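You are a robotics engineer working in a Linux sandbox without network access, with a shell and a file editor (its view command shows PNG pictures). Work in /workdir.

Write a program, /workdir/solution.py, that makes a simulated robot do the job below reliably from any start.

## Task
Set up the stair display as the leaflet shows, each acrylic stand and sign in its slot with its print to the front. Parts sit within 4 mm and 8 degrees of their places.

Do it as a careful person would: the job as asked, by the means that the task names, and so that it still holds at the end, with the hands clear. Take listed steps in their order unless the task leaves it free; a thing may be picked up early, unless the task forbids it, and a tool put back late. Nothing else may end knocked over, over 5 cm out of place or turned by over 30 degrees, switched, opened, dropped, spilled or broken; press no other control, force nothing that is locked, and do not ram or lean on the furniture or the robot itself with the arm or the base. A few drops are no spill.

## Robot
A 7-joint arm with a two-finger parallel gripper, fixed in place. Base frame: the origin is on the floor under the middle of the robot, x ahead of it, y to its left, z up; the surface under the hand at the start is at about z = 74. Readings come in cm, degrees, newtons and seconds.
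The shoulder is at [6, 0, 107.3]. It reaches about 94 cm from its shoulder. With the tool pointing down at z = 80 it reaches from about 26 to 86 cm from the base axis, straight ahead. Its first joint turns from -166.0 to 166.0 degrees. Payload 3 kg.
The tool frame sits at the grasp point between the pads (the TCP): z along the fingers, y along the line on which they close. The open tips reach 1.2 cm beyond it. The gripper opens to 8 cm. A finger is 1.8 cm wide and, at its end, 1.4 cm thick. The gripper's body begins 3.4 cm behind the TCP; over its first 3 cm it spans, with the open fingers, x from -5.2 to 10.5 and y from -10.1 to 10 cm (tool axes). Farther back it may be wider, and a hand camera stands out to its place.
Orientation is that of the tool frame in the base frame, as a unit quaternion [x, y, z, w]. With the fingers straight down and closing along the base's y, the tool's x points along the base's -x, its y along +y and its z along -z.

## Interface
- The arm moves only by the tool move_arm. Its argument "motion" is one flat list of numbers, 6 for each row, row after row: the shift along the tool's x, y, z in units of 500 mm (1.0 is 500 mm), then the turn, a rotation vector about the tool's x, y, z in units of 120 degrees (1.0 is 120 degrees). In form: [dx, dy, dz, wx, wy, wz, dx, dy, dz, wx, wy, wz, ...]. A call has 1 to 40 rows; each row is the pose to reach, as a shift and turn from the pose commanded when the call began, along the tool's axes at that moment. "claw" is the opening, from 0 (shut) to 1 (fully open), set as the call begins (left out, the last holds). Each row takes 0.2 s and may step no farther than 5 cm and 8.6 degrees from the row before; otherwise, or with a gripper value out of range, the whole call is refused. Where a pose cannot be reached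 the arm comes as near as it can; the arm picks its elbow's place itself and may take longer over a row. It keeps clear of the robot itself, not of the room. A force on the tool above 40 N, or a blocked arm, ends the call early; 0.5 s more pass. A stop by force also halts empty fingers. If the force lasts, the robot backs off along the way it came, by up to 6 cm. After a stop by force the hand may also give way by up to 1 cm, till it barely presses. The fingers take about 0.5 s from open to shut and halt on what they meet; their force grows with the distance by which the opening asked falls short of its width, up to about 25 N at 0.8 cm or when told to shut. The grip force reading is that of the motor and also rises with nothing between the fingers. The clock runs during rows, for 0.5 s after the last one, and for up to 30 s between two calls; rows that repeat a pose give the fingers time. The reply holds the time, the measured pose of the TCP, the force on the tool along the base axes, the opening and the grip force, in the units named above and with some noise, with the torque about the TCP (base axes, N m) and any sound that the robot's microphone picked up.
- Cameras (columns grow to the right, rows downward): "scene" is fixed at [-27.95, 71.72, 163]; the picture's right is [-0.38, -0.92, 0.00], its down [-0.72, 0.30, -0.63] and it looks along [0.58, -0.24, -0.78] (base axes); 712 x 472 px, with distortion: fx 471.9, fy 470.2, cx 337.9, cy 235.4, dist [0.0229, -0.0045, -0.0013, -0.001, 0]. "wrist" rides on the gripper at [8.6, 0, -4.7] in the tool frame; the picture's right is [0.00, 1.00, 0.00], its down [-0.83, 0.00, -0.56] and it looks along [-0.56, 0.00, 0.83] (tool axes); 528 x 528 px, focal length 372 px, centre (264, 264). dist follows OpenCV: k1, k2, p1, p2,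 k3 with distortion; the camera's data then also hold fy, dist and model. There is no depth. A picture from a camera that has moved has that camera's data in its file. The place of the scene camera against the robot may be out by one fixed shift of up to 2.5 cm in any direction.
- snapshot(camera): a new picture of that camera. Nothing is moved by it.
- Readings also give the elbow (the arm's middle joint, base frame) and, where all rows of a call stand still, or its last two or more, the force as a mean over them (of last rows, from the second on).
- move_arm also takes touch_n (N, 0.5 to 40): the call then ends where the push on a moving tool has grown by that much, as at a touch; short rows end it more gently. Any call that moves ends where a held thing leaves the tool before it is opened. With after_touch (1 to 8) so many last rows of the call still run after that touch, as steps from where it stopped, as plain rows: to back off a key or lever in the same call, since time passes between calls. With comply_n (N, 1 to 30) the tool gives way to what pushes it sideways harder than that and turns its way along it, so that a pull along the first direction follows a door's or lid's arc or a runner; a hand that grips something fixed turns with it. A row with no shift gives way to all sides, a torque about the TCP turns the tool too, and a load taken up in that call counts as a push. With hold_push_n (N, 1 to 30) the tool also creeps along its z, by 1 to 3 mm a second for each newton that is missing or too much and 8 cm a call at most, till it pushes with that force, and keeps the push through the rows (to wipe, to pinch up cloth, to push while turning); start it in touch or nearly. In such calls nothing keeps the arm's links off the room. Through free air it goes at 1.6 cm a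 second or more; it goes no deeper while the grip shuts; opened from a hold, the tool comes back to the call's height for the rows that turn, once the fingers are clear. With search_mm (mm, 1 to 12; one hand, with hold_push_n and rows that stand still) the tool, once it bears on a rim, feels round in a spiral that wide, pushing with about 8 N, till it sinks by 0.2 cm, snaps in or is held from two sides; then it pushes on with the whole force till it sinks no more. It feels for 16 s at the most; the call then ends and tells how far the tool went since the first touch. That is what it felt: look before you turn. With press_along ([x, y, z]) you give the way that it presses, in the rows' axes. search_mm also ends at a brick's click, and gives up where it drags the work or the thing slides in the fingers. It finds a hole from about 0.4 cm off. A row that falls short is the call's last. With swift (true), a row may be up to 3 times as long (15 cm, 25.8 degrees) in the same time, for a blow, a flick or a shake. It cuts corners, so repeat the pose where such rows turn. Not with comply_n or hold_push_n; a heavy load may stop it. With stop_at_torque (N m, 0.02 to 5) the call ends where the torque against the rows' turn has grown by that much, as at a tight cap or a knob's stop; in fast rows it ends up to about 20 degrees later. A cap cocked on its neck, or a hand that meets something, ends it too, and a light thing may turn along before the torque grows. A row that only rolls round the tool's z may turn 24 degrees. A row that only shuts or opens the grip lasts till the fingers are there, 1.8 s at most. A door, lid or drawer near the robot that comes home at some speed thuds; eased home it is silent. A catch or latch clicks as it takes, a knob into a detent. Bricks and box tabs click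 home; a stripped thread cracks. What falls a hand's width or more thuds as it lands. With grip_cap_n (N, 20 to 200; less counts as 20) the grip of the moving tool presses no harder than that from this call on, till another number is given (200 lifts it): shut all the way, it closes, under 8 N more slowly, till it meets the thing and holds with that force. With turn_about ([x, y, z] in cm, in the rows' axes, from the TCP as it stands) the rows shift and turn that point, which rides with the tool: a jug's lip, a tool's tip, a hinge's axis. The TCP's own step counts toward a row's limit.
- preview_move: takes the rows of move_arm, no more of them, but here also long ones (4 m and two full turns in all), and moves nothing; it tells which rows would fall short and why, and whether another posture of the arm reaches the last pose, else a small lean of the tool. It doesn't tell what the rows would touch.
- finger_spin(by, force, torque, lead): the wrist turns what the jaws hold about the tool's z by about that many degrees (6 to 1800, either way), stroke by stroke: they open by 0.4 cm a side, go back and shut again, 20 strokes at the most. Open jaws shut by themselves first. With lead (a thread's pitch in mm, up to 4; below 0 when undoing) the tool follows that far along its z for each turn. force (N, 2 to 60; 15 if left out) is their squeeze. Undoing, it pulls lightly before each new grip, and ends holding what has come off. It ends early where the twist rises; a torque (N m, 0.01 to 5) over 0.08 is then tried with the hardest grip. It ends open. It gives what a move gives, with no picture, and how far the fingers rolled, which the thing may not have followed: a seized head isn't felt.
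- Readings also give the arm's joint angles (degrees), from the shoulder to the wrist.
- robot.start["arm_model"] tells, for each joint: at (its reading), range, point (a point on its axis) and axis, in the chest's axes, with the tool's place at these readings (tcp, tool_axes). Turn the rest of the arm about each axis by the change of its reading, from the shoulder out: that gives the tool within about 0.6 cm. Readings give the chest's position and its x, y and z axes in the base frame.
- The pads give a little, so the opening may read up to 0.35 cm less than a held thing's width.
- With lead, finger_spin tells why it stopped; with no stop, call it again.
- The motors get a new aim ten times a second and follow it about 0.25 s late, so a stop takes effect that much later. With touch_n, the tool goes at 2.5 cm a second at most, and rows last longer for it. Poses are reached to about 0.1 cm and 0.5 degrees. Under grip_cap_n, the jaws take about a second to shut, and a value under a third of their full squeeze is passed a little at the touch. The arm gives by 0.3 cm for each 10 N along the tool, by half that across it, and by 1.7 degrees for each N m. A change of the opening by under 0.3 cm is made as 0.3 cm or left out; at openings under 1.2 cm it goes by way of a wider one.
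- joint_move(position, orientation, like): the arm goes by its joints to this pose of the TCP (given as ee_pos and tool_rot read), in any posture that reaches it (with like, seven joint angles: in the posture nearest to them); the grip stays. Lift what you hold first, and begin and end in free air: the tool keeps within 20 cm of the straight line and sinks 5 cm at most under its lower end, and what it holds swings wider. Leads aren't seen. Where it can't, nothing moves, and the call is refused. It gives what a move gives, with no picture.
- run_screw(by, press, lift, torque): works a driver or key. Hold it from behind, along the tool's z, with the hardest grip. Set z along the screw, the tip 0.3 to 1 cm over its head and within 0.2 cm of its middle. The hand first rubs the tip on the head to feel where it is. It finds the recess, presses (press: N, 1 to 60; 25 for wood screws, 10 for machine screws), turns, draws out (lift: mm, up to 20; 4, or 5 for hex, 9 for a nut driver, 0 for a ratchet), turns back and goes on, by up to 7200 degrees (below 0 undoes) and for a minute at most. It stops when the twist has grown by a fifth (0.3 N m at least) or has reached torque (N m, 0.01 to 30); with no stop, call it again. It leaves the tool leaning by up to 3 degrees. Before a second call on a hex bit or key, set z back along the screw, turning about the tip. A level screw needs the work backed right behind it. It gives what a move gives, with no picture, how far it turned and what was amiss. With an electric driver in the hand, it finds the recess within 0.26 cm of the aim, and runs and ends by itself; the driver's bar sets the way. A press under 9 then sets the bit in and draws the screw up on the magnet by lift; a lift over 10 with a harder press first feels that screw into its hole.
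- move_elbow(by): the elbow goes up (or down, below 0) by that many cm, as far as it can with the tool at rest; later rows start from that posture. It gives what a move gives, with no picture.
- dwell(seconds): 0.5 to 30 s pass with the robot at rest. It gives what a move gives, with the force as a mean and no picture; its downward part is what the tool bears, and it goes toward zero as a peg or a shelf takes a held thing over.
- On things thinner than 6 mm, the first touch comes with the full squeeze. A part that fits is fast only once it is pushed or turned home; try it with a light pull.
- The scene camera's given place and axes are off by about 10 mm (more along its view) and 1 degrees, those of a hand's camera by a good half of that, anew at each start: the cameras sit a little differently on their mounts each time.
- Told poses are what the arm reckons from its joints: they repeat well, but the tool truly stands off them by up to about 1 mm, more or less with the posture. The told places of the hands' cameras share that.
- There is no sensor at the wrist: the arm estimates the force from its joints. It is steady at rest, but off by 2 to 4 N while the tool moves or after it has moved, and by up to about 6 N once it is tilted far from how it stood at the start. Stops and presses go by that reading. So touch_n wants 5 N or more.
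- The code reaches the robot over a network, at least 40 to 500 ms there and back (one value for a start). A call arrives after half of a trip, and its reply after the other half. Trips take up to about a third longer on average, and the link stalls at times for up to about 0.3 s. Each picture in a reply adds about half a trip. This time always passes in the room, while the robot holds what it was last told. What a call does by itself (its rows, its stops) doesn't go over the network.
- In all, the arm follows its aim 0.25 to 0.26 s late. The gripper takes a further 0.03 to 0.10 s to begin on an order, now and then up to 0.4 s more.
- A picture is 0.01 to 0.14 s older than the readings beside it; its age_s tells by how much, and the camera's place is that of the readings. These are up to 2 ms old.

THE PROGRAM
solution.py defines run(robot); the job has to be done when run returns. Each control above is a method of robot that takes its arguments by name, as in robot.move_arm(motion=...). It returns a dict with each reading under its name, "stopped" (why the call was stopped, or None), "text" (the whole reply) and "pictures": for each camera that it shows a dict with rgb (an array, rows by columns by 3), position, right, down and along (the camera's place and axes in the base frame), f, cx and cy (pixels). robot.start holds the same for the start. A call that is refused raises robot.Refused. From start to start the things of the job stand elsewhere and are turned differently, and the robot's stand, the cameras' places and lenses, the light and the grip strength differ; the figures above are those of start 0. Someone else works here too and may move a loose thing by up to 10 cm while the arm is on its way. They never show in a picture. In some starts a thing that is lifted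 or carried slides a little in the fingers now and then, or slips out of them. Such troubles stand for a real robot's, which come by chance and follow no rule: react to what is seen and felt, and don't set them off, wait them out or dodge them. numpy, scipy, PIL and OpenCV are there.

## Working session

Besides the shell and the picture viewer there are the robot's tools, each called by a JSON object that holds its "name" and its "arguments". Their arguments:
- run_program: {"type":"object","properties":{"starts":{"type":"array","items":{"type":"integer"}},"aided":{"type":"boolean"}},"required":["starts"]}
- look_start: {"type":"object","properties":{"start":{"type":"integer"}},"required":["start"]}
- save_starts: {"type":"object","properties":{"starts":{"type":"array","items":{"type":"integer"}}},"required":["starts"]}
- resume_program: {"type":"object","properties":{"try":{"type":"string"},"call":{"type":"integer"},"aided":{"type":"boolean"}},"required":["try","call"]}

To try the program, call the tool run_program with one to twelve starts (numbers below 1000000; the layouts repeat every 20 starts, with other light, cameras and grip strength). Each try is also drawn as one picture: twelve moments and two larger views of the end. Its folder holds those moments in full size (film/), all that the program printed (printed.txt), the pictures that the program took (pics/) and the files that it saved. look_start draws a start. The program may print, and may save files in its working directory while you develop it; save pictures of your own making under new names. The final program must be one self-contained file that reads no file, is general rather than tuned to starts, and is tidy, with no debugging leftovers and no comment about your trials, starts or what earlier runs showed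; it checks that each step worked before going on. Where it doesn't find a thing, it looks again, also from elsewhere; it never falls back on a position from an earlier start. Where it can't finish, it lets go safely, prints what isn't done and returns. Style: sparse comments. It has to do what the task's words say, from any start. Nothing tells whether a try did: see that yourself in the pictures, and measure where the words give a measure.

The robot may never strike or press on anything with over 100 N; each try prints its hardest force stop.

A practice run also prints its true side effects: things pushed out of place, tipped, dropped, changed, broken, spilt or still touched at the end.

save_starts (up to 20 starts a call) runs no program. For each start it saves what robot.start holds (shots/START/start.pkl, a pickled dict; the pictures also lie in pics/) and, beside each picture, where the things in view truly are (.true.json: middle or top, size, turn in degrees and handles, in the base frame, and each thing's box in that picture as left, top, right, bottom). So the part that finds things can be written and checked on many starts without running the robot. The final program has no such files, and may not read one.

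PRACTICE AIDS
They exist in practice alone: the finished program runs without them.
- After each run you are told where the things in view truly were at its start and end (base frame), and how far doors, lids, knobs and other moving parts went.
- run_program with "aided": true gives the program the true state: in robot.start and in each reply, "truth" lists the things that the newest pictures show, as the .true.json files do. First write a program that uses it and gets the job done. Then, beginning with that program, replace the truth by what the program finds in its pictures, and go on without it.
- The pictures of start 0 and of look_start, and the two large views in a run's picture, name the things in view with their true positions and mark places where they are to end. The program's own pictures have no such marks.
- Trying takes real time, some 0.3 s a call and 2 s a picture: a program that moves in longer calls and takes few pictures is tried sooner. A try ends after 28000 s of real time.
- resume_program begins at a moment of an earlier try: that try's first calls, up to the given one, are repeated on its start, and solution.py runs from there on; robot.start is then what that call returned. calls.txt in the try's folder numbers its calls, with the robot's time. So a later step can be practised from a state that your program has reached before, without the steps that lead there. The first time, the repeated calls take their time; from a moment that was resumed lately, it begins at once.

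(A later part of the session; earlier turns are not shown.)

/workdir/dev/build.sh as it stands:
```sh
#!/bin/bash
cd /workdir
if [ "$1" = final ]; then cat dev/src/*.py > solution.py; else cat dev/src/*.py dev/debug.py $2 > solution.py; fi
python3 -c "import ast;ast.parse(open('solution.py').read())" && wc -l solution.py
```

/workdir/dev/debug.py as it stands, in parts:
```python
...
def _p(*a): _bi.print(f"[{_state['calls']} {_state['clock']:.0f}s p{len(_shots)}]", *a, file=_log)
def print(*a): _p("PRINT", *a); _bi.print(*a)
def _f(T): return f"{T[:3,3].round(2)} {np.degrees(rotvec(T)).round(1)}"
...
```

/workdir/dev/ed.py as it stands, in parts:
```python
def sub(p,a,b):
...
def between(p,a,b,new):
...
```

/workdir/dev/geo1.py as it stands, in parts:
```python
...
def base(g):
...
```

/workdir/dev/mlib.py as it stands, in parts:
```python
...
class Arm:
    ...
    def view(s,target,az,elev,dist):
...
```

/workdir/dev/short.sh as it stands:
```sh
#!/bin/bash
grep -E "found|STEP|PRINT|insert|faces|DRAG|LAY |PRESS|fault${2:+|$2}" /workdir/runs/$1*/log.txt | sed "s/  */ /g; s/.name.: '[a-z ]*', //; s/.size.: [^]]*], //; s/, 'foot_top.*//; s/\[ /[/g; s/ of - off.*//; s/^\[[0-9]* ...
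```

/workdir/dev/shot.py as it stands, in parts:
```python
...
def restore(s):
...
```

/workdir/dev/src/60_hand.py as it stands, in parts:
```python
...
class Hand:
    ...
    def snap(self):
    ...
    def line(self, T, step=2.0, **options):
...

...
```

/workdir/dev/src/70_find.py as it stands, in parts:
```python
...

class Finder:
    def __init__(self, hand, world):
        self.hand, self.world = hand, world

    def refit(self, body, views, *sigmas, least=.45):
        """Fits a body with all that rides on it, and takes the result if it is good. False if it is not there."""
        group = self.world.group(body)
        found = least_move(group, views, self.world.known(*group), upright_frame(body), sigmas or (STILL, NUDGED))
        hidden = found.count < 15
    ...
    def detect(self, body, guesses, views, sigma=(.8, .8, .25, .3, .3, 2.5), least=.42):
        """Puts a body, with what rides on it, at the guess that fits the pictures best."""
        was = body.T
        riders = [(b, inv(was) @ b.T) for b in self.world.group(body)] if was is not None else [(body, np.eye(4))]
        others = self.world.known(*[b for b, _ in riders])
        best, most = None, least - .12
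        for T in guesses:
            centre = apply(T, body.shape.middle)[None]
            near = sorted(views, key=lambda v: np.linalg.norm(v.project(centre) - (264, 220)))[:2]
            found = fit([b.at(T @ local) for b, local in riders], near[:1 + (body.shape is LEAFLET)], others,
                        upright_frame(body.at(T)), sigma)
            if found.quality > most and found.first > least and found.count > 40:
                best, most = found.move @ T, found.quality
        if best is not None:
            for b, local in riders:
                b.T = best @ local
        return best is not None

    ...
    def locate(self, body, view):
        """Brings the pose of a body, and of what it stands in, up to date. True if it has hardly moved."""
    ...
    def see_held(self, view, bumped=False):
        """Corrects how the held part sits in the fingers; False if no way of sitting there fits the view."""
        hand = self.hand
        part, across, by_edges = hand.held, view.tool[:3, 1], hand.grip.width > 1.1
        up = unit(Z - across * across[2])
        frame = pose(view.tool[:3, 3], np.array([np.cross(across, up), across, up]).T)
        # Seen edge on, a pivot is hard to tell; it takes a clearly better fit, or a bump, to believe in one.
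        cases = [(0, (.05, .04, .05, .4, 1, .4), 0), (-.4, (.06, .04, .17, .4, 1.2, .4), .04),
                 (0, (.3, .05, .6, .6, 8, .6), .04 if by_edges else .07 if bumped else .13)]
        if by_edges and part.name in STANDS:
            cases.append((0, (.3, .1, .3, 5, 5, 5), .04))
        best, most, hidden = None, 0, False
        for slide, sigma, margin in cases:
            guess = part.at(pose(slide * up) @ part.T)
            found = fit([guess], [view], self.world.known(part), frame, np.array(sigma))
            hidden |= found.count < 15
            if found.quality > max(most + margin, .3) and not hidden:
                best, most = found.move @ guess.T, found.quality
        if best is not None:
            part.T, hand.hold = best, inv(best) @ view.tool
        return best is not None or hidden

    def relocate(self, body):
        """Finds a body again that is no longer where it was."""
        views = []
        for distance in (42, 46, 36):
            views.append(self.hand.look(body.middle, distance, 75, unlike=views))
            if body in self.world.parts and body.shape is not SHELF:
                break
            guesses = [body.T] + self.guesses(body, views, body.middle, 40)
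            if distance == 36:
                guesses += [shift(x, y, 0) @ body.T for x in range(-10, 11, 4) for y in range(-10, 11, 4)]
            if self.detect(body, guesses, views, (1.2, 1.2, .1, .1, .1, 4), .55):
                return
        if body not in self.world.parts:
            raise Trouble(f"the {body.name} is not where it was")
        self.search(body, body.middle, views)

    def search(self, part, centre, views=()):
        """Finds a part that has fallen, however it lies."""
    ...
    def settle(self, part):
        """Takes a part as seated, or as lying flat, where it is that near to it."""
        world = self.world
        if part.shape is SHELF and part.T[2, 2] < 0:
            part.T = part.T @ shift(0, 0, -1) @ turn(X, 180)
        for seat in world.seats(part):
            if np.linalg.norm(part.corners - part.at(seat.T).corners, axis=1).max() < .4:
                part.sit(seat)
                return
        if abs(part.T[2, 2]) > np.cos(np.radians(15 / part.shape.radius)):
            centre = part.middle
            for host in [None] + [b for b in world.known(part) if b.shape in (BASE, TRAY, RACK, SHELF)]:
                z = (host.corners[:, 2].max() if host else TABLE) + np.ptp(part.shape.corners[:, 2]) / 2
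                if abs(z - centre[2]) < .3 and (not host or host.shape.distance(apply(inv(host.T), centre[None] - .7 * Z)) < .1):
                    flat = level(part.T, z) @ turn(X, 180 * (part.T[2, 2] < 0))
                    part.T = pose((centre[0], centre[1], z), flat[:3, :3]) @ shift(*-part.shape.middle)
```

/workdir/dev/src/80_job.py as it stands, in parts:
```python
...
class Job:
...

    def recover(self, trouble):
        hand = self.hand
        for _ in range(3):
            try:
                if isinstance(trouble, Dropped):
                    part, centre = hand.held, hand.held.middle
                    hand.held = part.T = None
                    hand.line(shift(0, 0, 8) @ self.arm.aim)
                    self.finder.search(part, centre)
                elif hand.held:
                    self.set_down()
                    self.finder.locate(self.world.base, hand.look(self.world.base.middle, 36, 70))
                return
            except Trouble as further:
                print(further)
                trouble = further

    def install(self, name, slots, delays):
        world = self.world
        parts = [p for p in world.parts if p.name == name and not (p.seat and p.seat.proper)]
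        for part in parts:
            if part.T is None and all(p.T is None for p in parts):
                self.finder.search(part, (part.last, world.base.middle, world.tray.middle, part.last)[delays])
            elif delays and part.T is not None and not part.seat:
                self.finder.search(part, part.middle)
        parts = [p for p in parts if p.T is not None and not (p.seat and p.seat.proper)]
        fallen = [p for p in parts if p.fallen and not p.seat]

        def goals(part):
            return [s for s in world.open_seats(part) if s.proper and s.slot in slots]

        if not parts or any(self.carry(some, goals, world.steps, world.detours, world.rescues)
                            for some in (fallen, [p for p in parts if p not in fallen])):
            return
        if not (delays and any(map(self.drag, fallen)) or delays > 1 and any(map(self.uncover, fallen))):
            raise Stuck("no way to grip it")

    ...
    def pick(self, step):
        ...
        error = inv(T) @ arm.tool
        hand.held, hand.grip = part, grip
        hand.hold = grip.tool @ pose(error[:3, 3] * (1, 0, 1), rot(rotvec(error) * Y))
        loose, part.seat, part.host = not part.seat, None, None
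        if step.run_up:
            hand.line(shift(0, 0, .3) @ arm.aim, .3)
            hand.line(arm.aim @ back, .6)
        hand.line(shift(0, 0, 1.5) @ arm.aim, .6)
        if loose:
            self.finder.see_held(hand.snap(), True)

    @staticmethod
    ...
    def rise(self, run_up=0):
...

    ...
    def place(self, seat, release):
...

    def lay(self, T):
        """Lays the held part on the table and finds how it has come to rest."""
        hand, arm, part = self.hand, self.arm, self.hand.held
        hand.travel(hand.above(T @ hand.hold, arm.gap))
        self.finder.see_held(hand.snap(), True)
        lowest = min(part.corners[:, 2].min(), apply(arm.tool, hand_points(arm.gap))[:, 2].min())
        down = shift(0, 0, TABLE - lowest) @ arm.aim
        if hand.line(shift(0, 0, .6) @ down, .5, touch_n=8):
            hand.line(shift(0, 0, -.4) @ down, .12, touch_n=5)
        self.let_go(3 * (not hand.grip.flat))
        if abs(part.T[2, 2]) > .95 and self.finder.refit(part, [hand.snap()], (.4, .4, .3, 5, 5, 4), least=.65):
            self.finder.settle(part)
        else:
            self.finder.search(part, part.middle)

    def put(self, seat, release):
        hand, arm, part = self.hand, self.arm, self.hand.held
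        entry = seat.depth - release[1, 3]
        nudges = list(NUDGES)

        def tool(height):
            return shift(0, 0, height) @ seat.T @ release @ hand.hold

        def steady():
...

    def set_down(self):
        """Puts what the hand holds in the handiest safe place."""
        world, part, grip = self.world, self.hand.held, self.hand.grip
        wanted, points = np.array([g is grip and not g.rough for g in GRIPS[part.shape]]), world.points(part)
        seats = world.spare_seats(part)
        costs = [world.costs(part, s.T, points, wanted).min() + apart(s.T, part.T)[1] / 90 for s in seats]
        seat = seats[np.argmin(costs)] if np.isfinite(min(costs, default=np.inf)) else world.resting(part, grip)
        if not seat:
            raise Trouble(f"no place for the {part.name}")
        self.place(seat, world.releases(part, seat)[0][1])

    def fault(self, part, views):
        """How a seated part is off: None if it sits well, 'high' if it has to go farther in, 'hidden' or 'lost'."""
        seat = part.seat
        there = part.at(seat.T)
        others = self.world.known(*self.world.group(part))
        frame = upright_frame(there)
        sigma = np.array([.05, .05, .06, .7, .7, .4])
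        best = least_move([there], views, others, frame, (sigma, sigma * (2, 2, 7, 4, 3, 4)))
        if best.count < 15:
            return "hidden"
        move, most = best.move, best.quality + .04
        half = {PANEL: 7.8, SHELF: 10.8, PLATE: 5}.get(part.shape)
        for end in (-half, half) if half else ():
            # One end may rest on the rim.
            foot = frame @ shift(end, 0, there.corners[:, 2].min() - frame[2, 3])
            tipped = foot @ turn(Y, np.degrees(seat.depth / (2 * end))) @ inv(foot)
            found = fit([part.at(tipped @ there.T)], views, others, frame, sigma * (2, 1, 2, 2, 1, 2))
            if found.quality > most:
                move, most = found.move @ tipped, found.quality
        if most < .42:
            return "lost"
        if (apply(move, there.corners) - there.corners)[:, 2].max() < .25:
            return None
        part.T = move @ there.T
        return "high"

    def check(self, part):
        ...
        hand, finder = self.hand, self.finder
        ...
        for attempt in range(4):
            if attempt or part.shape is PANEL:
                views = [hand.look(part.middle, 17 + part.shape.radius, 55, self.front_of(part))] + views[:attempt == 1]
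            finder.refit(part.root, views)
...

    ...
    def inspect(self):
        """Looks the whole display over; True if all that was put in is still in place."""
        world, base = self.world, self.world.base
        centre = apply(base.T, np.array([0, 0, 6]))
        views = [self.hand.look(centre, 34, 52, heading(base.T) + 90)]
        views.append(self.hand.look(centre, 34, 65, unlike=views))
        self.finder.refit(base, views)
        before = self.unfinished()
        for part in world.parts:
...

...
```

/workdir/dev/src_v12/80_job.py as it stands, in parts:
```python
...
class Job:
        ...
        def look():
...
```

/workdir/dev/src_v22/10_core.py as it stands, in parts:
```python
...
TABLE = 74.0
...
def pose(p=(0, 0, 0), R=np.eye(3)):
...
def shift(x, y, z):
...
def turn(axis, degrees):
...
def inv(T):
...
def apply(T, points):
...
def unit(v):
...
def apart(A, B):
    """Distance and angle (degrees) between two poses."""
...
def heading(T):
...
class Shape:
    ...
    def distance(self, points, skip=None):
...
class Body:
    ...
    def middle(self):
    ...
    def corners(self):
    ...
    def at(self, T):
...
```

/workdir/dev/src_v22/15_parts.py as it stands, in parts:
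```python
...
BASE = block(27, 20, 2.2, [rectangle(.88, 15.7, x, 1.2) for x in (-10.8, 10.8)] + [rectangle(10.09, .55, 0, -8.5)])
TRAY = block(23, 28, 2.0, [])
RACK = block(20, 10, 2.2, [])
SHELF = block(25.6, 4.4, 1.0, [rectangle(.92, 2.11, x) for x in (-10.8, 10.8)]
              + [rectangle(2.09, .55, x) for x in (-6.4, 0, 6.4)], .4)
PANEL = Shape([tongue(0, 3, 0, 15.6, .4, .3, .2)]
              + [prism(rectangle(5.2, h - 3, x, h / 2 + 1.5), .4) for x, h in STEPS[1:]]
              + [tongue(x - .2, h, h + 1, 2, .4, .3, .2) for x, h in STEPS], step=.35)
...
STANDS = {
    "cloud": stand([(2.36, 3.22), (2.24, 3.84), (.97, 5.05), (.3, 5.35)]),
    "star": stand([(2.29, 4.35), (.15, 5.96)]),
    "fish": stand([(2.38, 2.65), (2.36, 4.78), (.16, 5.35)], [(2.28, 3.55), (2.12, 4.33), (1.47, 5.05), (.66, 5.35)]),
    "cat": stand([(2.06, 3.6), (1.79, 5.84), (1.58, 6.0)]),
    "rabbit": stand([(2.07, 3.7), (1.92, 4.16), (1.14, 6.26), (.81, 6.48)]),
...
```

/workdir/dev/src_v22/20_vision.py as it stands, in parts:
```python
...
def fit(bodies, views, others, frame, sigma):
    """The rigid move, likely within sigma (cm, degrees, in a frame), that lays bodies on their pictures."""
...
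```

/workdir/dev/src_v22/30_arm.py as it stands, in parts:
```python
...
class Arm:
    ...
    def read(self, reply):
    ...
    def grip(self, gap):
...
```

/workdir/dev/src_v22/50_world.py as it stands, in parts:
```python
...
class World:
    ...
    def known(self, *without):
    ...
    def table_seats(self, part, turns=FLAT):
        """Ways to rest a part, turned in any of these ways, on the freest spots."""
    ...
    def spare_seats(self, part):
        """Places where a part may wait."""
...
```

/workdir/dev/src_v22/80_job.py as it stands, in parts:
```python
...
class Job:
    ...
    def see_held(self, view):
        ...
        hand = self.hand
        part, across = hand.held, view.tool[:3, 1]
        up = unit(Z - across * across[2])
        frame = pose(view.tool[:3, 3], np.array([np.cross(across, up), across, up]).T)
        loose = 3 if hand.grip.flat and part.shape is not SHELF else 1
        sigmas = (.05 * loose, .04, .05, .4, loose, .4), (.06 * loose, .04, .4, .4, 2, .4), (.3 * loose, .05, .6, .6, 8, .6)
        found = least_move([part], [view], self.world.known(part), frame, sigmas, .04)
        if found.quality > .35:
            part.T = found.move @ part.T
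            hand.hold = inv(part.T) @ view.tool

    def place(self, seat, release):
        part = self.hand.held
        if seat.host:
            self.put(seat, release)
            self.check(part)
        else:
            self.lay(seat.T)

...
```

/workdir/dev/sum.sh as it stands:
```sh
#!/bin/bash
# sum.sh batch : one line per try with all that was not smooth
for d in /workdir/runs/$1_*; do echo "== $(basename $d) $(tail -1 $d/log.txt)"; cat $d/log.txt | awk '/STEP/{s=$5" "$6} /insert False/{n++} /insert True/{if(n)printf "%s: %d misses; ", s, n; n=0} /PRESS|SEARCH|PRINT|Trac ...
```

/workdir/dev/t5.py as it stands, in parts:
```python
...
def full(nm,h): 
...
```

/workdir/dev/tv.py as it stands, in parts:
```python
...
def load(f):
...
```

```bash
cd /workdir && cat > dev/t42.py <<'E'
import glob,re,collections,numpy as np
Q=collections.defaultdict(list)
for f in sorted(glob.glob('runs/0*/log.txt')):
    if int(f[5:8])<17: continue
    t=open(f).read()
    for sec in t.split('INSPECT')[1:2]:
        for l in sec.split('\n')[:18]:
            m=re.search(r'fit ([a-z ]+)\+0 v2 q([\d.]+)/\S+ n(\d+) \[([^]]*)\] \[([^]]*)\]',l)
            if m and m[1] not in('base','tray','rack'):
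                n=m[1] if m[1] in('shelf','side panel','name plate') else 'stand'
                Q[n].append((float(m[2]),int(m[3]),f[5:-8],m[1],abs(np.array(m[4].split(),float)).max().item(),abs(np.array(m[5].split(),float)).max().item()))
for n,v in Q.items():
    q=np.array([a[0] for a in v]); print(n,len(q),np.percentile(q,[1,3,10,25,50,90]).round(2),'count',np.percentile([a[1] for a in v],[1,10,50]),'move',np.percentile([a[4] for a in v],[50,99,100]))
    for a in sorted(v)[:5]: print('   ',a)
E
python3 dev/t42.py
```

```text
side panel 113 [0.41 0.43 0.49 0.54 0.58 0.69] count [59.12 62.   78.  ] move [0.01 0.04 0.05]
    (0.35, 63, '031_start803', 'side panel', 0.01, 0.1)
    (0.41, 58, '026_start703', 'side panel', 0.02, 0.2)
    (0.43, 60, '018_start70', 'side panel', 0.01, 0.1)
    (0.43, 82, '031_start803', 'side panel', 0.02, 0.1)
    (0.43, 84, '026_start703', 'side panel', 0.01, 0.2)
shelf 161 [0.34 0.59 0.61 0.63 0.65 0.68] count [428. 477. 487.] move [0.02  0.054 0.06 ]
    (0.04, 425, '031_start801', 'shelf', 0.01, 0.1)
    (0.05, 432, '031_start801', 'shelf', 0.01, 0.2)
    (0.54, 490, '031_start808', 'shelf', 0.02, 0.1)
    (0.58, 486, '018_start75', 'shelf', 0.03, 0.2)
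    (0.59, 479, '027_start725', 'shelf', 0.04, 0.2)
stand 460 [0.62 0.65 0.7  0.74 0.76 0.82] count [121.67 142.   165.  ] move [0.02 0.05 0.06]
    (0.53, 107, '017_start619', 'cloud', 0.02, 0.3)
    (0.59, 144, '017_start41', 'bird', 0.02, 0.6)
    (0.6, 174, '017_start41', 'bear', 0.01, 0.3)
    (0.61, 149, '018_start70', 'bird', 0.01, 0.1)
    (0.61, 154, '017_start41', 'cat', 0.02, 0.4)
name plate 53 [0.46 0.5  0.56 0.59 0.65 0.76] count [192. 203. 213.] move [0.02 0.04 0.04]
    (0.43, 213, '018_start67', 'name plate', 0.01, 0.1)
    (0.48, 213, '026_start707', 'name plate', 0.01, 0.1)
    (0.51, 213, '018_start73', 'name plate', 0.01, 0.0)
    (0.56, 213, '018_start71', 'name plate', 0.01, 0.1)
    (0.56, 213, '018_start72', 'name plate', 0.01, 0.2)
```

```bash
cd /workdir && cat > /tmp/e.py <<'E'
exec(open('/workdir/dev/ed.py').read())
J='src/80_job.py'; F='src/70_find.py'
between(F,'        best, most, hidden = None, 0, False','    def relocate(self, body):','''        best, most = None, -1
        for slide, sigma, margin in cases:
            guess = part.at(pose(slide * up) @ part.T)
            found = fit([guess], [view], self.world.known(part), frame, np.array(sigma))
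            if best is None and found.count < 15:
                return True
            if found.quality > most + margin and found.count >= 15:
                best, most = found.move @ guess.T, found.quality
        if most > .38:
            part.T, hand.hold = best, inv(best) @ view.tool
        return most > .22

''')
between(J,'    def recover(self, trouble):','    def install(self','''    def recover(self, trouble):
        """Frees the hand, finds what has fallen and makes sure that the display has not suffered."""
        hand = self.hand
        for attempt in range(5):
            try:
                if isinstance(trouble, Dropped):
                    part, centre = hand.held, hand.held.middle
                    hand.held = part.T = None
                    hand.line(shift(0, 0, 8) @ self.arm.aim)
                    self.finder.search(part, centre)
                elif hand.held:
                    self.set_down(not attempt and not isinstance(trouble, Askew))
                if not isinstance(trouble, Stuck):
                    self.inspect()
                return
            except Trouble as further:
                print(further)
                trouble = further
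        if hand.held:
            raise trouble

''')
sub(J,'''    def set_down(self):
        """Puts what the hand holds in the handiest safe place."""''','''    def set_down(self, slots_too):
        """Puts what the hand holds in the handiest safe place."""''')
sub(J,"        seats = world.spare_seats(part)\n","        seats = world.spare_seats(part) if slots_too else world.table_seats(part)\n")
sub(J,'''        if most < .42:
            return "lost"
        if (apply(move, there.corners) - there.corners)[:, 2].max() < .25:
            return None
''','''        rise = (apply(move, there.corners) - there.corners)[:, 2]
        if most < .42 or rise.min() < -.5:
            return "lost"
        if rise.max() < .25:
            return None
''')
sub(J,"            if attempt or part.shape is PANEL:\n","            if attempt or part.shape in (PANEL, SHELF):\n")
sub(J,'''        centre = apply(base.T, np.array([0, 0, 6]))
        views = [self.hand.look(centre, 34, 52, heading(base.T) + 90)]
        views.append(self.hand.look(centre, 34, 65, unlike=views))
        self.finder.refit(base, views)
''','''        for _ in range(2):
            views = [self.hand.look(apply(base.T, 6 * Z), 34, 52, heading(base.T) + 90)]
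            if self.finder.locate(base, views[0]):
                break
        views.append(self.hand.look(apply(base.T, 6 * Z), 34, 65, unlike=views))
        self.finder.refit(base, views)
''')
E
python3 /tmp/e.py; grep -h -A1 INSPECT runs/0[23]*/log.txt | grep "fit base" | awk '{print $7}' | sort | head -8; grep -n "PANEL" dev/src/80_job.py
```

```text
q0.59/0.79
q0.70/0.78
q0.71/0.81
q0.72/0.82
q0.72/0.82
q0.72/0.86
q0.72/0.87
q0.73/0.80
249:                slack = .22 if part.shape is PANEL and len(nudges) > 5 else min(entry - .36, .55)
299:        half = {PANEL: 7.8, SHELF: 10.8, PLATE: 5}.get(part.shape)
320:            if attempt or part.shape in (PANEL, SHELF):
351:        if part.shape is PANEL:
358:        spots = {SHELF: [(-8.7, 0, 0), (8.7, 0, 0)], PANEL: [(-.2, 7.6, 0), (5, top, 0)]}.get(part.shape, [(0, top, 0)])
```

```bash
cd /workdir && cat > /tmp/e.py <<'E'
exec(open('/workdir/dev/ed.py').read())
sub('src/70_find.py',"        best, most = None, least - .12\n","        best, most = None, .3\n")
open('/workdir/dev/debug.py','a').write('''
_sh = Finder.see_held
def _see_held(s, v, *a):
    T = s.hand.held.T; r = _sh(s, v, *a); f = fit([s.hand.held], [v], s.world.known(s.hand.held), v.tool, np.full(6, .01))
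    _p(f"  held {s.hand.held.name} {r} q{f.quality:.2f} n{f.count}", _f(inv(T) @ s.hand.held.T)); return r
Finder.see_held = _see_held
''')
E
python3 /tmp/e.py; dev/build.sh; df -h /workdir | tail -1
```

```text
2157 solution.py
/dev/vda        252G  5.4G   76G   7% /
```

{"name": "run_program", "arguments": {"starts": [801,802,805,807], "aided": true}}

```text
start 801: the program ran to its end; ended at 579 s after 314 calls; force stops 0; side effects: none; picture: runs/032_start801/film.png
truly, at the start (base frame, cm): display base middle [29.7, 47.8, 75.1], turned -140.0 degrees; stepped side panel middle [28.5, 81.0, 80.6], turned -51.0 degrees; stepped side panel middle [33.1, 84.8, 80.6], turned -51.0 degrees; slotted shelf middle [-0.5, 61.3, 74.5], turned -36.0 degrees; slotted shelf middle [8.3, 64.1, 74.5], turned -45.0 degrees; slotted shelf middle [15.7, 73.7, 74.5], turned -46.0 degrees; frog acrylic stand middle [52.6, 22.4, 77.9], turned -28.0 degrees; price sign middle [63.2, 25.2, 77.7], turned -28.0 degrees; bird acrylic stand middle [49.1, 32.8, 77.7], turned -28.0 degrees; cat acrylic stand middle [56.1, 12.0, 78.0], turned -28.0 degrees; rabbit acrylic stand middle [56.2, 29.0, 78.3], turned -28.0 degrees; bear acrylic stand middle [42.0, 19.6, 77.9], turned -28.0 degrees; cloud acrylic stand middle [59.7, 18.6, 77.7], turned -28.0 degrees; star acrylic stand middle [49.1, 15.8, 78.0], turned -28.0 degrees; fish acrylic stand middle [45.6, 26.2, 77.7], turned -28.0 degrees; name plate middle [59.6, 35.4, 77.0], turned -28.0 degrees
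truly, at the end (base frame, cm): display base middle [29.7, 47.8, 75.1], turned -140.0 degrees; stepped side panel middle [38.8, 53.8, 80.4], turned -50.0 degrees; stepped side panel middle [22.2, 40.0, 80.4], turned -50.0 degrees; slotted shelf middle [27.1, 51.0, 78.3], turned -140.0 degrees; slotted shelf middle [30.4, 47.1, 81.9], turned -140.0 degrees; slotted shelf middle [33.7, 43.1, 85.5], turned -140.0 degrees; frog acrylic stand middle [32.0, 55.2, 80.6], turned -140.0 degrees; price sign middle [27.1, 51.1, 80.5], turned -140.0 degrees; bird acrylic stand middle [22.2, 47.0, 80.5], turned -140.0 degrees; cat acrylic stand middle [35.3, 51.2, 84.4], turned -140.0 degrees; rabbit acrylic stand middle [30.4, 47.1, 84.7], turned -140.0 degrees; bear acrylic stand middle [25.5, 43.0, 84.2], turned -140.0 degrees; cloud acrylic stand middle [38.6, 47.2, 87.7], turned -140.0 degrees; star acrylic stand middle [33.7, 43.1, 88.0], turned -140.0 degrees; fish acrylic stand middle [28.8, 38.9, 87.7], turned -140.0 degrees; name plate middle [24.3, 54.3, 76.8], turned -140.0 degrees
The display is set up.

start 802: the program ran to its end; ended at 506 s after 297 calls; force stops 0; side effects: none; picture: runs/032_start802/film.png
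truly, at the start (base frame, cm): display base middle [61.3, 16.9, 75.1], turned -39.0 degrees; stepped side panel middle [68.4, 53.8, 80.6], turned -89.0 degrees; stepped side panel middle [74.4, 54.0, 80.6], turned -89.0 degrees; slotted shelf middle [42.4, 50.7, 74.5], turned -86.0 degrees; slotted shelf middle [50.1, 56.0, 74.5], turned -86.0 degrees; slotted shelf middle [62.4, 49.5, 74.5], turned -90.0 degrees; frog acrylic stand middle [59.4, -16.4, 77.9], turned -86.0 degrees; price sign middle [67.5, -23.7, 77.7], turned -86.0 degrees; bird acrylic stand middle [66.2, -7.8, 77.7], turned -86.0 degrees; cat acrylic stand middle [52.5, -24.9, 78.0], turned -86.0 degrees; rabbit acrylic stand middle [66.9, -15.8, 78.3], turned -86.0 degrees; bear acrylic stand middle [51.3, -9.0, 77.9], turned -86.0 degrees; cloud acrylic stand middle [60.0, -24.3, 77.7], turned -86.0 degrees; star acrylic stand middle [51.9, -16.9, 78.0], turned -86.0 degrees; fish acrylic stand middle [58.8, -8.4, 77.7], turned -86.0 degrees; name plate middle [74.1, -15.2, 77.0], turned -86.0 degrees
truly, at the end (base frame, cm): display base middle [61.3, 16.9, 75.1], turned -39.0 degrees; stepped side panel middle [53.7, 24.6, 80.4], turned 51.0 degrees; stepped side panel middle [70.5, 11.0, 80.4], turned 51.0 degrees; slotted shelf middle [62.0, 17.7, 81.9], turned 141.0 degrees; slotted shelf middle [58.7, 13.5, 78.3], turned 141.0 degrees; slotted shelf middle [65.3, 21.7, 85.5], turned -39.0 degrees; frog acrylic stand middle [53.7, 17.5, 80.6], turned -39.0 degrees; price sign middle [58.7, 13.5, 80.5], turned -39.0 degrees; bird acrylic stand middle [63.7, 9.5, 80.5], turned -39.0 degrees; cat acrylic stand middle [57.1, 21.7, 84.4], turned -39.0 degrees; rabbit acrylic stand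 middle [62.0, 17.7, 84.7], turned -39.0 degrees; bear acrylic stand middle [67.0, 13.7, 84.2], turned -39.0 degrees; cloud acrylic stand middle [60.3, 25.7, 87.7], turned -39.0 degrees; star acrylic stand middle [65.3, 21.7, 88.0], turned -39.0 degrees; fish acrylic stand middle [70.3, 17.7, 87.7], turned -39.0 degrees; name plate middle [56.0, 10.3, 76.8], turned -39.0 degrees
The display is set up.

start 805: the program ran to its end; ended at 890 s after 456 calls; force stops 0; side effects: none; picture: runs/032_start805/film.png
truly, at the start (base frame, cm): display base middle [36.1, 46.1, 75.1], turned 35.0 degrees; stepped side panel middle [25.3, 71.3, 80.6], turned -30.0 degrees; stepped side panel middle [28.3, 76.5, 80.6], turned -30.0 degrees; slotted shelf middle [2.4, 57.6, 74.5], turned -40.0 degrees; slotted shelf middle [10.2, 60.0, 74.5], turned -45.0 degrees; slotted shelf middle [17.3, 65.4, 74.5], turned -51.0 degrees; frog acrylic stand middle [59.0, 20.0, 77.9], turned -58.0 degrees; price sign middle [69.6, 17.2, 77.7], turned -58.0 degrees; bird acrylic stand middle [61.1, 30.7, 77.7], turned -58.0 degrees; cat acrylic stand middle [56.9, 9.2, 78.0], turned -58.0 degrees; rabbit acrylic stand middle [65.4, 24.0, 78.3], turned -58.0 degrees; bear acrylic stand middle [48.4, 22.8, 77.9], turned -58.0 degrees; cloud acrylic stand middle [63.3, 13.2, 77.7], turned -58.0 degrees; star acrylic stand middle [52.7, 16.0, 78.0], turned -58.0 degrees; fish acrylic stand middle [54.8, 26.7, 77.7], turned -58.0 degrees; name plate middle [71.6, 27.8, 77.0], turned -58.0 degrees
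truly, at the end (base frame, cm): display base middle [36.1, 46.1, 75.1], turned 35.0 degrees; stepped side panel middle [44.4, 53.2, 80.4], turned 125.0 degrees; stepped side panel middle [26.6, 41.0, 80.4], turned 125.0 degrees; slotted shelf middle [38.6, 42.6, 78.3], turned -146.0 degrees; slotted shelf middle [35.6, 46.9, 81.9], turned -146.0 degrees; slotted shelf middle [32.7, 51.2, 85.5], turned -146.0 degrees; frog acrylic stand middle [33.3, 39.0, 80.6], turned 34.0 degrees; price sign middle [38.6, 42.6, 80.5], turned 34.0 degrees; bird acrylic stand middle [43.9, 46.2, 80.5], turned 35.0 degrees; cat acrylic stand middle [30.3, 43.3, 84.4], turned 34.0 degrees; rabbit acrylic stand middle [35.6, 46.9, 84.7], turned 34.0 degrees; bear acrylic stand middle [40.8, 50.5, 84.2], turned 35.0 degrees; cloud acrylic stand middle [27.4, 47.5, 87.7], turned 35.0 degrees; star acrylic stand middle [32.7, 51.2, 88.0], turned 34.0 degrees; fish acrylic stand middle [38.0, 54.8, 87.7], turned 35.0 degrees; name plate middle [41.0, 39.1, 76.8], turned 35.0 degrees
shelf: it has been moved
frog: the frog slipped out of the fingers
frog: it does not go in
The display is set up.

start 807: the program ran to its end; ended at 599 s after 302 calls; force stops 0; side effects: none; picture: runs/032_start807/film.png
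truly, at the start (base frame, cm): display base middle [39.3, 46.8, 75.1], turned 66.0 degrees; stepped side panel middle [29.0, 80.6, 80.6], turned -54.0 degrees; stepped side panel middle [33.8, 84.2, 80.6], turned -54.0 degrees; slotted shelf middle [6.0, 59.6, 74.5], turned -54.0 degrees; slotted shelf middle [8.0, 70.4, 74.5], turned 140.0 degrees; slotted shelf middle [18.7, 77.4, 74.5], turned -40.0 degrees; frog acrylic stand middle [63.7, 28.5, 77.9], turned -50.0 degrees; price sign middle [74.6, 27.2, 77.7], turned -50.0 degrees; bird acrylic stand middle [64.3, 39.5, 77.7], turned -50.0 degrees; cat acrylic stand middle [63.0, 17.6, 78.0], turned -50.0 degrees; rabbit acrylic stand middle [69.4, 33.3, 78.3], turned -50.0 degrees; bear acrylic stand middle [52.8, 29.9, 77.9], turned -50.0 degrees; cloud acrylic stand middle [68.8, 22.4, 77.7], turned -50.0 degrees; star acrylic stand middle [57.9, 23.8, 78.0], turned -50.0 degrees; fish acrylic stand middle [58.6, 34.7, 77.7], turned -50.0 degrees; name plate middle [75.1, 38.0, 77.0], turned -50.0 degrees
truly, at the end (base frame, cm): display base middle [39.4, 46.8, 75.1], turned 66.0 degrees; stepped side panel middle [33.9, 37.4, 80.4], turned 156.0 degrees; stepped side panel middle [42.8, 57.1, 80.4], turned 156.0 degrees; slotted shelf middle [38.6, 47.2, 81.9], turned -114.0 degrees; slotted shelf middle [43.3, 45.1, 78.3], turned 66.0 degrees; slotted shelf middle [33.8, 49.3, 85.5], turned 66.0 degrees; frog acrylic stand middle [40.6, 39.3, 80.6], turned 66.0 degrees; price sign middle [43.3, 45.2, 80.5], turned 66.0 degrees; bird acrylic stand middle [45.9, 51.0, 80.5], turned 66.0 degrees; cat acrylic stand middle [36.0, 41.3, 84.4], turned 66.0 degrees; rabbit acrylic stand middle [38.6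, 47.1, 84.7], turned 65.0 degrees; bear acrylic stand middle [41.2, 53.0, 84.2], turned 65.0 degrees; cloud acrylic stand middle [31.2, 43.5, 87.7], turned 65.0 degrees; star acrylic stand middle [33.8, 49.3, 88.0], turned 66.0 degrees; fish acrylic stand middle [36.5, 55.2, 87.7], turned 65.0 degrees; name plate middle [47.1, 43.3, 76.8], turned 66.0 degrees
The display is set up.
```

```bash
cd /workdir && dev/sum.sh 032 500; dev/short.sh 032_start805 "held " | sed -n '/STEP frog/,/STEP bird/p' | cut -c1-120 | head -60
```

```text
== 032_start801 [314 579s p83] real 618 cpu 51
p20] detect shelf [-0.37 61.45 74.86] ; p28] detect shelf [ 8.4 64.25 74.86]; p76] detect tray [54.17 24.96 75.89] ; name plate: 1 misses; 

== 032_start802 [297 506s p77] real 570 cpu 49
side panel: 1 misses; 

== 032_start805 [456 889s p121] real 927 cpu 78
p32] detect shelf [10.6 71.34 74.84] ; p32] PRINT shelf: it has been moved; p63] PRINT frog: the frog slipped out; p63] SEARCH frog ; p79] detect base [36.25 46.15 75.99] ; p90] PRINT frog: it does not go; frog c5.5: 10 misses; 

== 032_start807 [302 598s p80] real 639 cpu 48
side panel: 1 misses; p46] detect tray [66.08 30.49 76.02] ; 

p62] STEP frog c2.5 w4.1 tcp[0. 3.5 -0. ] tilt15/15 -> (shelf, 0, 0) True rel0.0/0 up0 
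p63] stop: stopped in row 5: the held thing left the tool; the commande [] [55.99, 23.85, 81.13] [3.2, 1.1, 0.9] 0.0
p63] PRINT frog: the frog slipped out of the fingers
p68] faces frog 2 [1.0, 1.0]
p68] found frog [60.96 22.64 76.14] [0. 0. -22.9] None [{centre: [60.9, 22.7, 76.3], yaw: -23.0, tilt: 90
p70] STEP frog c17.6 w4.1 tcp[0. 3.6 1. ] tilt0/0 -> None False rel0.0/0 up0 
p72] held truth-est [-0.11 0.01 0.19] tilt 90
p72] held frog True q0.75 n64 [-0.04 -0.01 -0.01] [0.1 -0.1 -0.2]
p72] LAY [71. -7.85 74.25] [0. 0. 0.]
p73] held truth-est [-0.03 0.03 0.19] tilt 90
p73] held frog True q0.77 n71 [-0.01 -0. -0. ] [0.1 0.1 0. ]
p74] LAY done
p74] STEP frog c4.6 w4.1 tcp[0. 3.8 1.3] tilt45/45 -> (shelf, 0, 0) True rel0.0/0 up0 
p76] held truth-est [-0.01 0.12 0.04] tilt 90
p76] held frog True q0.76 n78 [0.01 0.01 -0.12] [-0.8 0.1 0.6]
p77] held truth-est [0.07 -0.08 0.1 ] tilt 1
p77] held frog True q0.33 n50 [0. 0. 0.] [0. 0. 0.]
p78] held truth-est [0.05 -0.13 0.06] tilt 1
p78] held frog True q0.39 n67 [-0. 0. 0.01] [-0.2 0. 0. ]
p79] held truth-est [-0.04 -0.02 0.1 ] tilt 64
p80] held truth-est [-0.01 -0.09 -0.12] tilt 1
p80] held frog True q0.15 n47 [0. 0. 0.] [0. 0. 0.]
p81] held truth-est [0.04 -0.03 -0.06] tilt 1
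p81] held frog True q0.43 n67 [0.02 -0.15 0.42] [-10.8 0. 0.2]
p81] insert False left 1.01
p82] held truth-est [0.11 -0.18 0.08] tilt 12
p82] held frog True q0.31 n75 [0. 0. 0.] [0. 0. 0.]
p82] insert False left 1.04
p83] held truth-est [0.1 -0.15 0.05] tilt 12
p83] held frog True q0.31 n76 [0. 0. 0.] [0. 0. 0.]
p83] insert False left 1.03
p84] held truth-est [0.15 -0.12 0.12] tilt 13
p84] held frog True q0.29 n76 [0. 0. 0.] [0. 0. 0.]
p84] insert False left 1.04
p85] held truth-est [0.13 -0.18 0.03] tilt 13
p85] held frog True q0.31 n76 [0. 0. 0.] [0. 0. 0.]
p85] insert False left 1.02
p86] held truth-est [0.13 -0.18 0.02] tilt 12
p86] held frog True q0.29 n76 [0. 0. 0.] [0. 0. 0.]
p86] insert False left 0.98
p87] held truth-est [0.06 -0.17 0.1 ] tilt 13
p87] held frog True q0.29 n76 [0. 0. 0.] [0. 0. 0.]
p87] insert False left 1.0
p88] held truth-est [0.06 -0.19 0.05] tilt 12
p88] held frog True q0.29 n76 [0. 0. 0.] [0. 0. 0.]
p88] insert False left 1.01
p89] held truth-est [0.08 -0.18 0.11] tilt 12
p89] held frog True q0.30 n75 [0. 0. 0.] [0. 0. 0.]
p89] insert False left 1.01
p90] held truth-est [0.07 -0.16 0.02] tilt 12
p90] held frog True q0.30 n76 [0. 0. 0.] [0. 0. 0.]
p90] insert False left 0.97
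p90] PRINT frog: it does not go in
p90] LAY [9.02 54.98 74.25] [0. 0. 45.]
p91] held truth-est [-0.05 -0.04 0.26] tilt 77
p91] held frog True q0.77 n78 [-0. 0.05 -0.49] [11.5 -0.1 0.2]
p92] LAY done
p94] STEP frog c5.5 w4.1 tcp[0. 3.9 1.3] tilt42/40 -> (shelf, 0, 0) True rel0.0/0 up0 
p96] held truth-est [-0.14 0.15 0.13] tilt 90
p96] held frog True q0.76 n78 [-0.04 0.14 0.32] [-8.2 0.1 -0.2]
```

```bash
cd /workdir && python3 dev/shot.py 032_start805 a 76,77,78,80,81,97 1.5 3 100,150,430,528
```

```text
(no output)
```

View /workdir/v/a.png

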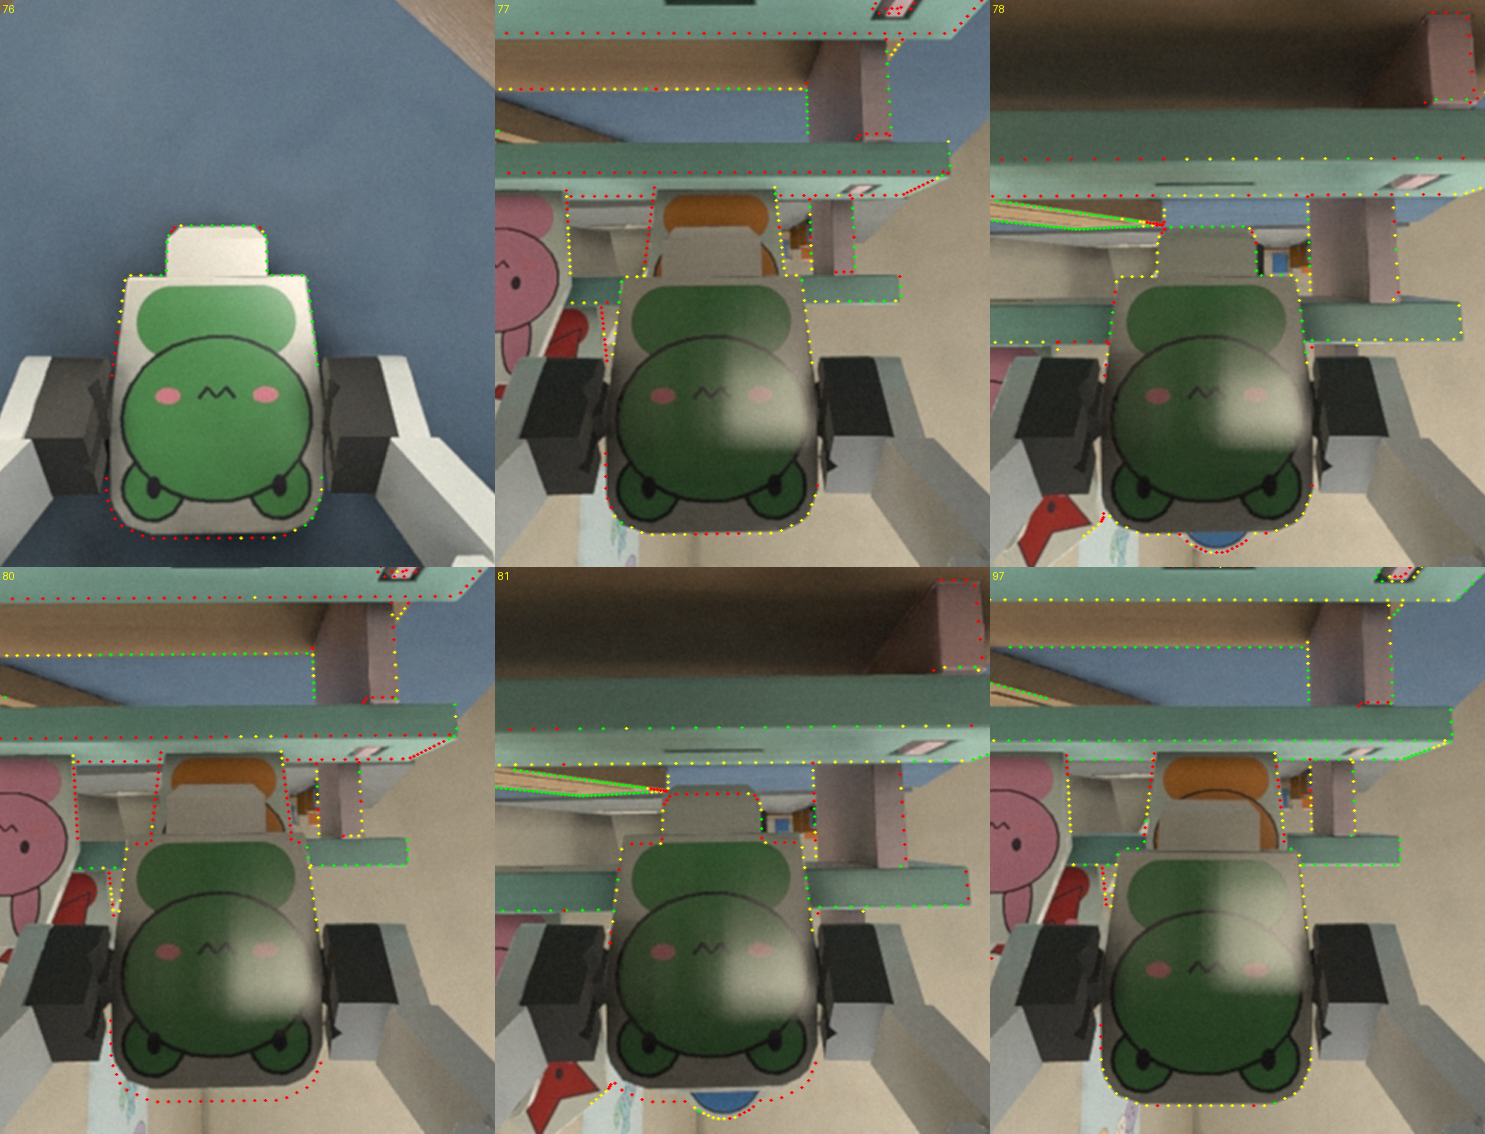

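```bash
cd /workdir && cat > /tmp/e.py <<'E'
exec(open('/workdir/dev/ed.py').read())
J='src/80_job.py'; F='src/70_find.py'
between(F,'        part, across, by_edges = hand.held','        if most > .38:','''        part, across = hand.held, view.tool[:3, 1]
        up = unit(Z - across * across[2])
        pads = np.array([np.cross(across, up), across, up]).T
        # It may be as it was, slid down, shifted, turned between its rounded edges or, hardest to tell, pivoted.
        cases = [(0, pads, (.05, .04, .05, .4, 1, .4), 0), (-.4, pads, (.06, .04, .17, .4, 1, .4), .04),
                 (0, pads, (.3, .05, .5, .4, .7, .4), .04 if hand.grip.width > 1.1 else .08),
                 *[(0, part.T[:3, :3], (.15, .2, .2, .7, .7, 5), .05)] * (hand.grip.width > 1.1 and part.name in STANDS),
                 (0, pads, (.25, .05, .3, .6, 8, .6), .07 if bumped else .13)]
        best, most = None, -1
        for slide, axes, sigma, margin in cases:
            guess = part.at(pose(slide * up) @ part.T)
            found = fit([guess], [view], self.world.known(part), pose(view.tool[:3, 3], axes), np.array(sigma))
            if best is None and found.count < 15:
                return True
            if found.quality > most + margin and found.count >= 15:
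                best, most = found.move @ guess.T, found.quality
''')
sub(J,'''        if loose:
            self.finder.see_held(hand.snap(), True)''','''        if loose:
            self.finder.see_held(hand.snap())''')
sub(J,'''        self.finder.see_held(hand.snap(), True)
        lowest''','''        self.finder.see_held(hand.snap())
        lowest''')
E
python3 /tmp/e.py; python3 dev/t39.py; cat > dev/t43.py <<'E'
# replay see_held on logged in-hand pictures, against the truth
exec(open('/workdir/dev/shot.py').read())
import types,collections
D=pickle.load(open('/tmp/held.pkl','rb')); G=collections.defaultdict(list)
for q in D:
    h=None
    for s in q['shots']:
        if not s['truth']: break
        v,w=restore(s); part=w.bodies[s['held']]
        if h is None: h=types.SimpleNamespace(hold=inv(part.T)@v.tool,grip=types.SimpleNamespace(width=q['width'])); first=h.hold
        part.T=v.tool@inv(h.hold); h.held=part
        ok=Finder(h,w).see_held(v,s['bumped'])
        t=min([t for t in s['truth'] if part.name.split()[-1] in t['name']] or [None],key=lambda t:t and np.linalg.norm(t['centre']-part.middle))
        if t is None: continue
        tilt=np.degrees(np.arccos(np.clip(part.T[2,2] if part.shape is SHELF else part.T[2,1],-1,1)))
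        if part.shape is SHELF: tilt=min(tilt,180-tilt); t['tilt']=min(t['tilt'],180-t['tilt'])
        k=part.name if part.name not in STANDS else 'stand'
        G[k,'face' if q['width']<1.1 else 'flat' if abs(q['tcp'][2])>.6 and k!='shelf' else 'edge'].append((q['run'][9:],s['idx'],part.name,(t['centre']-part.middle).round(2),round(tilt-t['tilt']),round(apart(first,h.hold)[1]),ok,s['bumped']))
for k,v in sorted(G.items()):
    e=np.array([np.linalg.norm(a[3]) for a in v]); d=np.array([abs(a[4]) for a in v])
    print(k,len(v),np.percentile(e,[50,90,99]).round(2),np.percentile(d,[50,90,99]).round(1))
    for a in [a for a in v if np.linalg.norm(a[3])>.33 or abs(a[4])>3 or not a[6]][:12]: print('    ',*a)
E
python3 dev/t43.py
```

```text
816 1553
('name plate', 'face') 90 [0.08 0.14 0.23] [0. 1. 1.]
('name plate', 'flat') 16 [0.05 0.09 0.11] [0. 0. 0.]
('shelf', 'edge') 215 [0.09 0.18 0.31] [0. 1. 1.]
     801 24 shelf [-0.14  0.05  0.3 ] 1 1 True False
('side panel', 'edge') 78 [0.1  0.22 0.27] [0. 1. 1.]
('side panel', 'face') 33 [0.08 0.17 0.21] [0. 1. 1.]
('side panel', 'flat') 11 [0.09 0.28 0.32] [0. 1. 1.]
('stand', 'edge') 238 [0.09 0.16 0.25] [0. 1. 2.]
('stand', 'face') 459 [0.09 0.16 0.26] [0. 1. 2.]
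('stand', 'flat') 38 [0.15 0.22 0.42] [1.  3.3 9. ]
     89 14 cloud [-0.07 -0.04 -0.  ] -4 0 True False
     805 96 frog [-0.08  0.12  0.41] -9 1 True False
     805 97 frog [ 0.1  -0.29  0.2 ] 8 1 True False
     805 98 frog [ 0.15 -0.33  0.12] 9 1 True False
```

```bash
cd /workdir && cat > /tmp/e.py <<'E'
exec(open('/workdir/dev/ed.py').read())
J='src/80_job.py'; F='src/70_find.py'
between(F,'''        if abs(part.T[2, 2]) > np.cos(np.radians(15 / part.shape.radius)):''',None,'''        if abs(part.T[2, 2]) > np.cos(np.radians(15 / part.shape.radius)):
            for host in [None] + [b for b in world.known(part) if b.shape in (BASE, TRAY, RACK, SHELF)]:
                flat = part.at(lying(part, host.corners[:, 2].max() if host else TABLE))
                borne = not host or host.shape.distance(apply(inv(host.T), part.middle[None] - .7 * Z)) < .1
                if borne and abs(flat.middle[2] - part.middle[2]) < .3:
                    part.T = flat.T
''')
sub(F,'''class Finder:''','''def lying(part, z):
    """The pose of a part that has sunk flat onto a level surface."""
    flat = turn(Z, heading(part.T)) @ turn(X, 180 * (part.T[2, 2] < 0))
    return shift(*part.middle[:2], z + np.ptp(part.shape.corners[:, 2]) / 2) @ flat @ shift(*-part.shape.middle)


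class Finder:''')
between(J,'''        if abs(part.T[2, 2]) > .95 and self.finder.refit''','    def put(self','''        was_flat, part.T = abs(part.T[2, 2]) > .9, lying(part, TABLE)
        if was_flat and self.finder.refit(part, [hand.snap()], (.5, .5, .05, .05, .05, 5), least=.65):
            self.finder.settle(part)
        else:
            self.finder.search(part, part.middle)

''')
E
python3 /tmp/e.py; dev/build.sh dev dev/drop.py
```

```text
2181 solution.py
```

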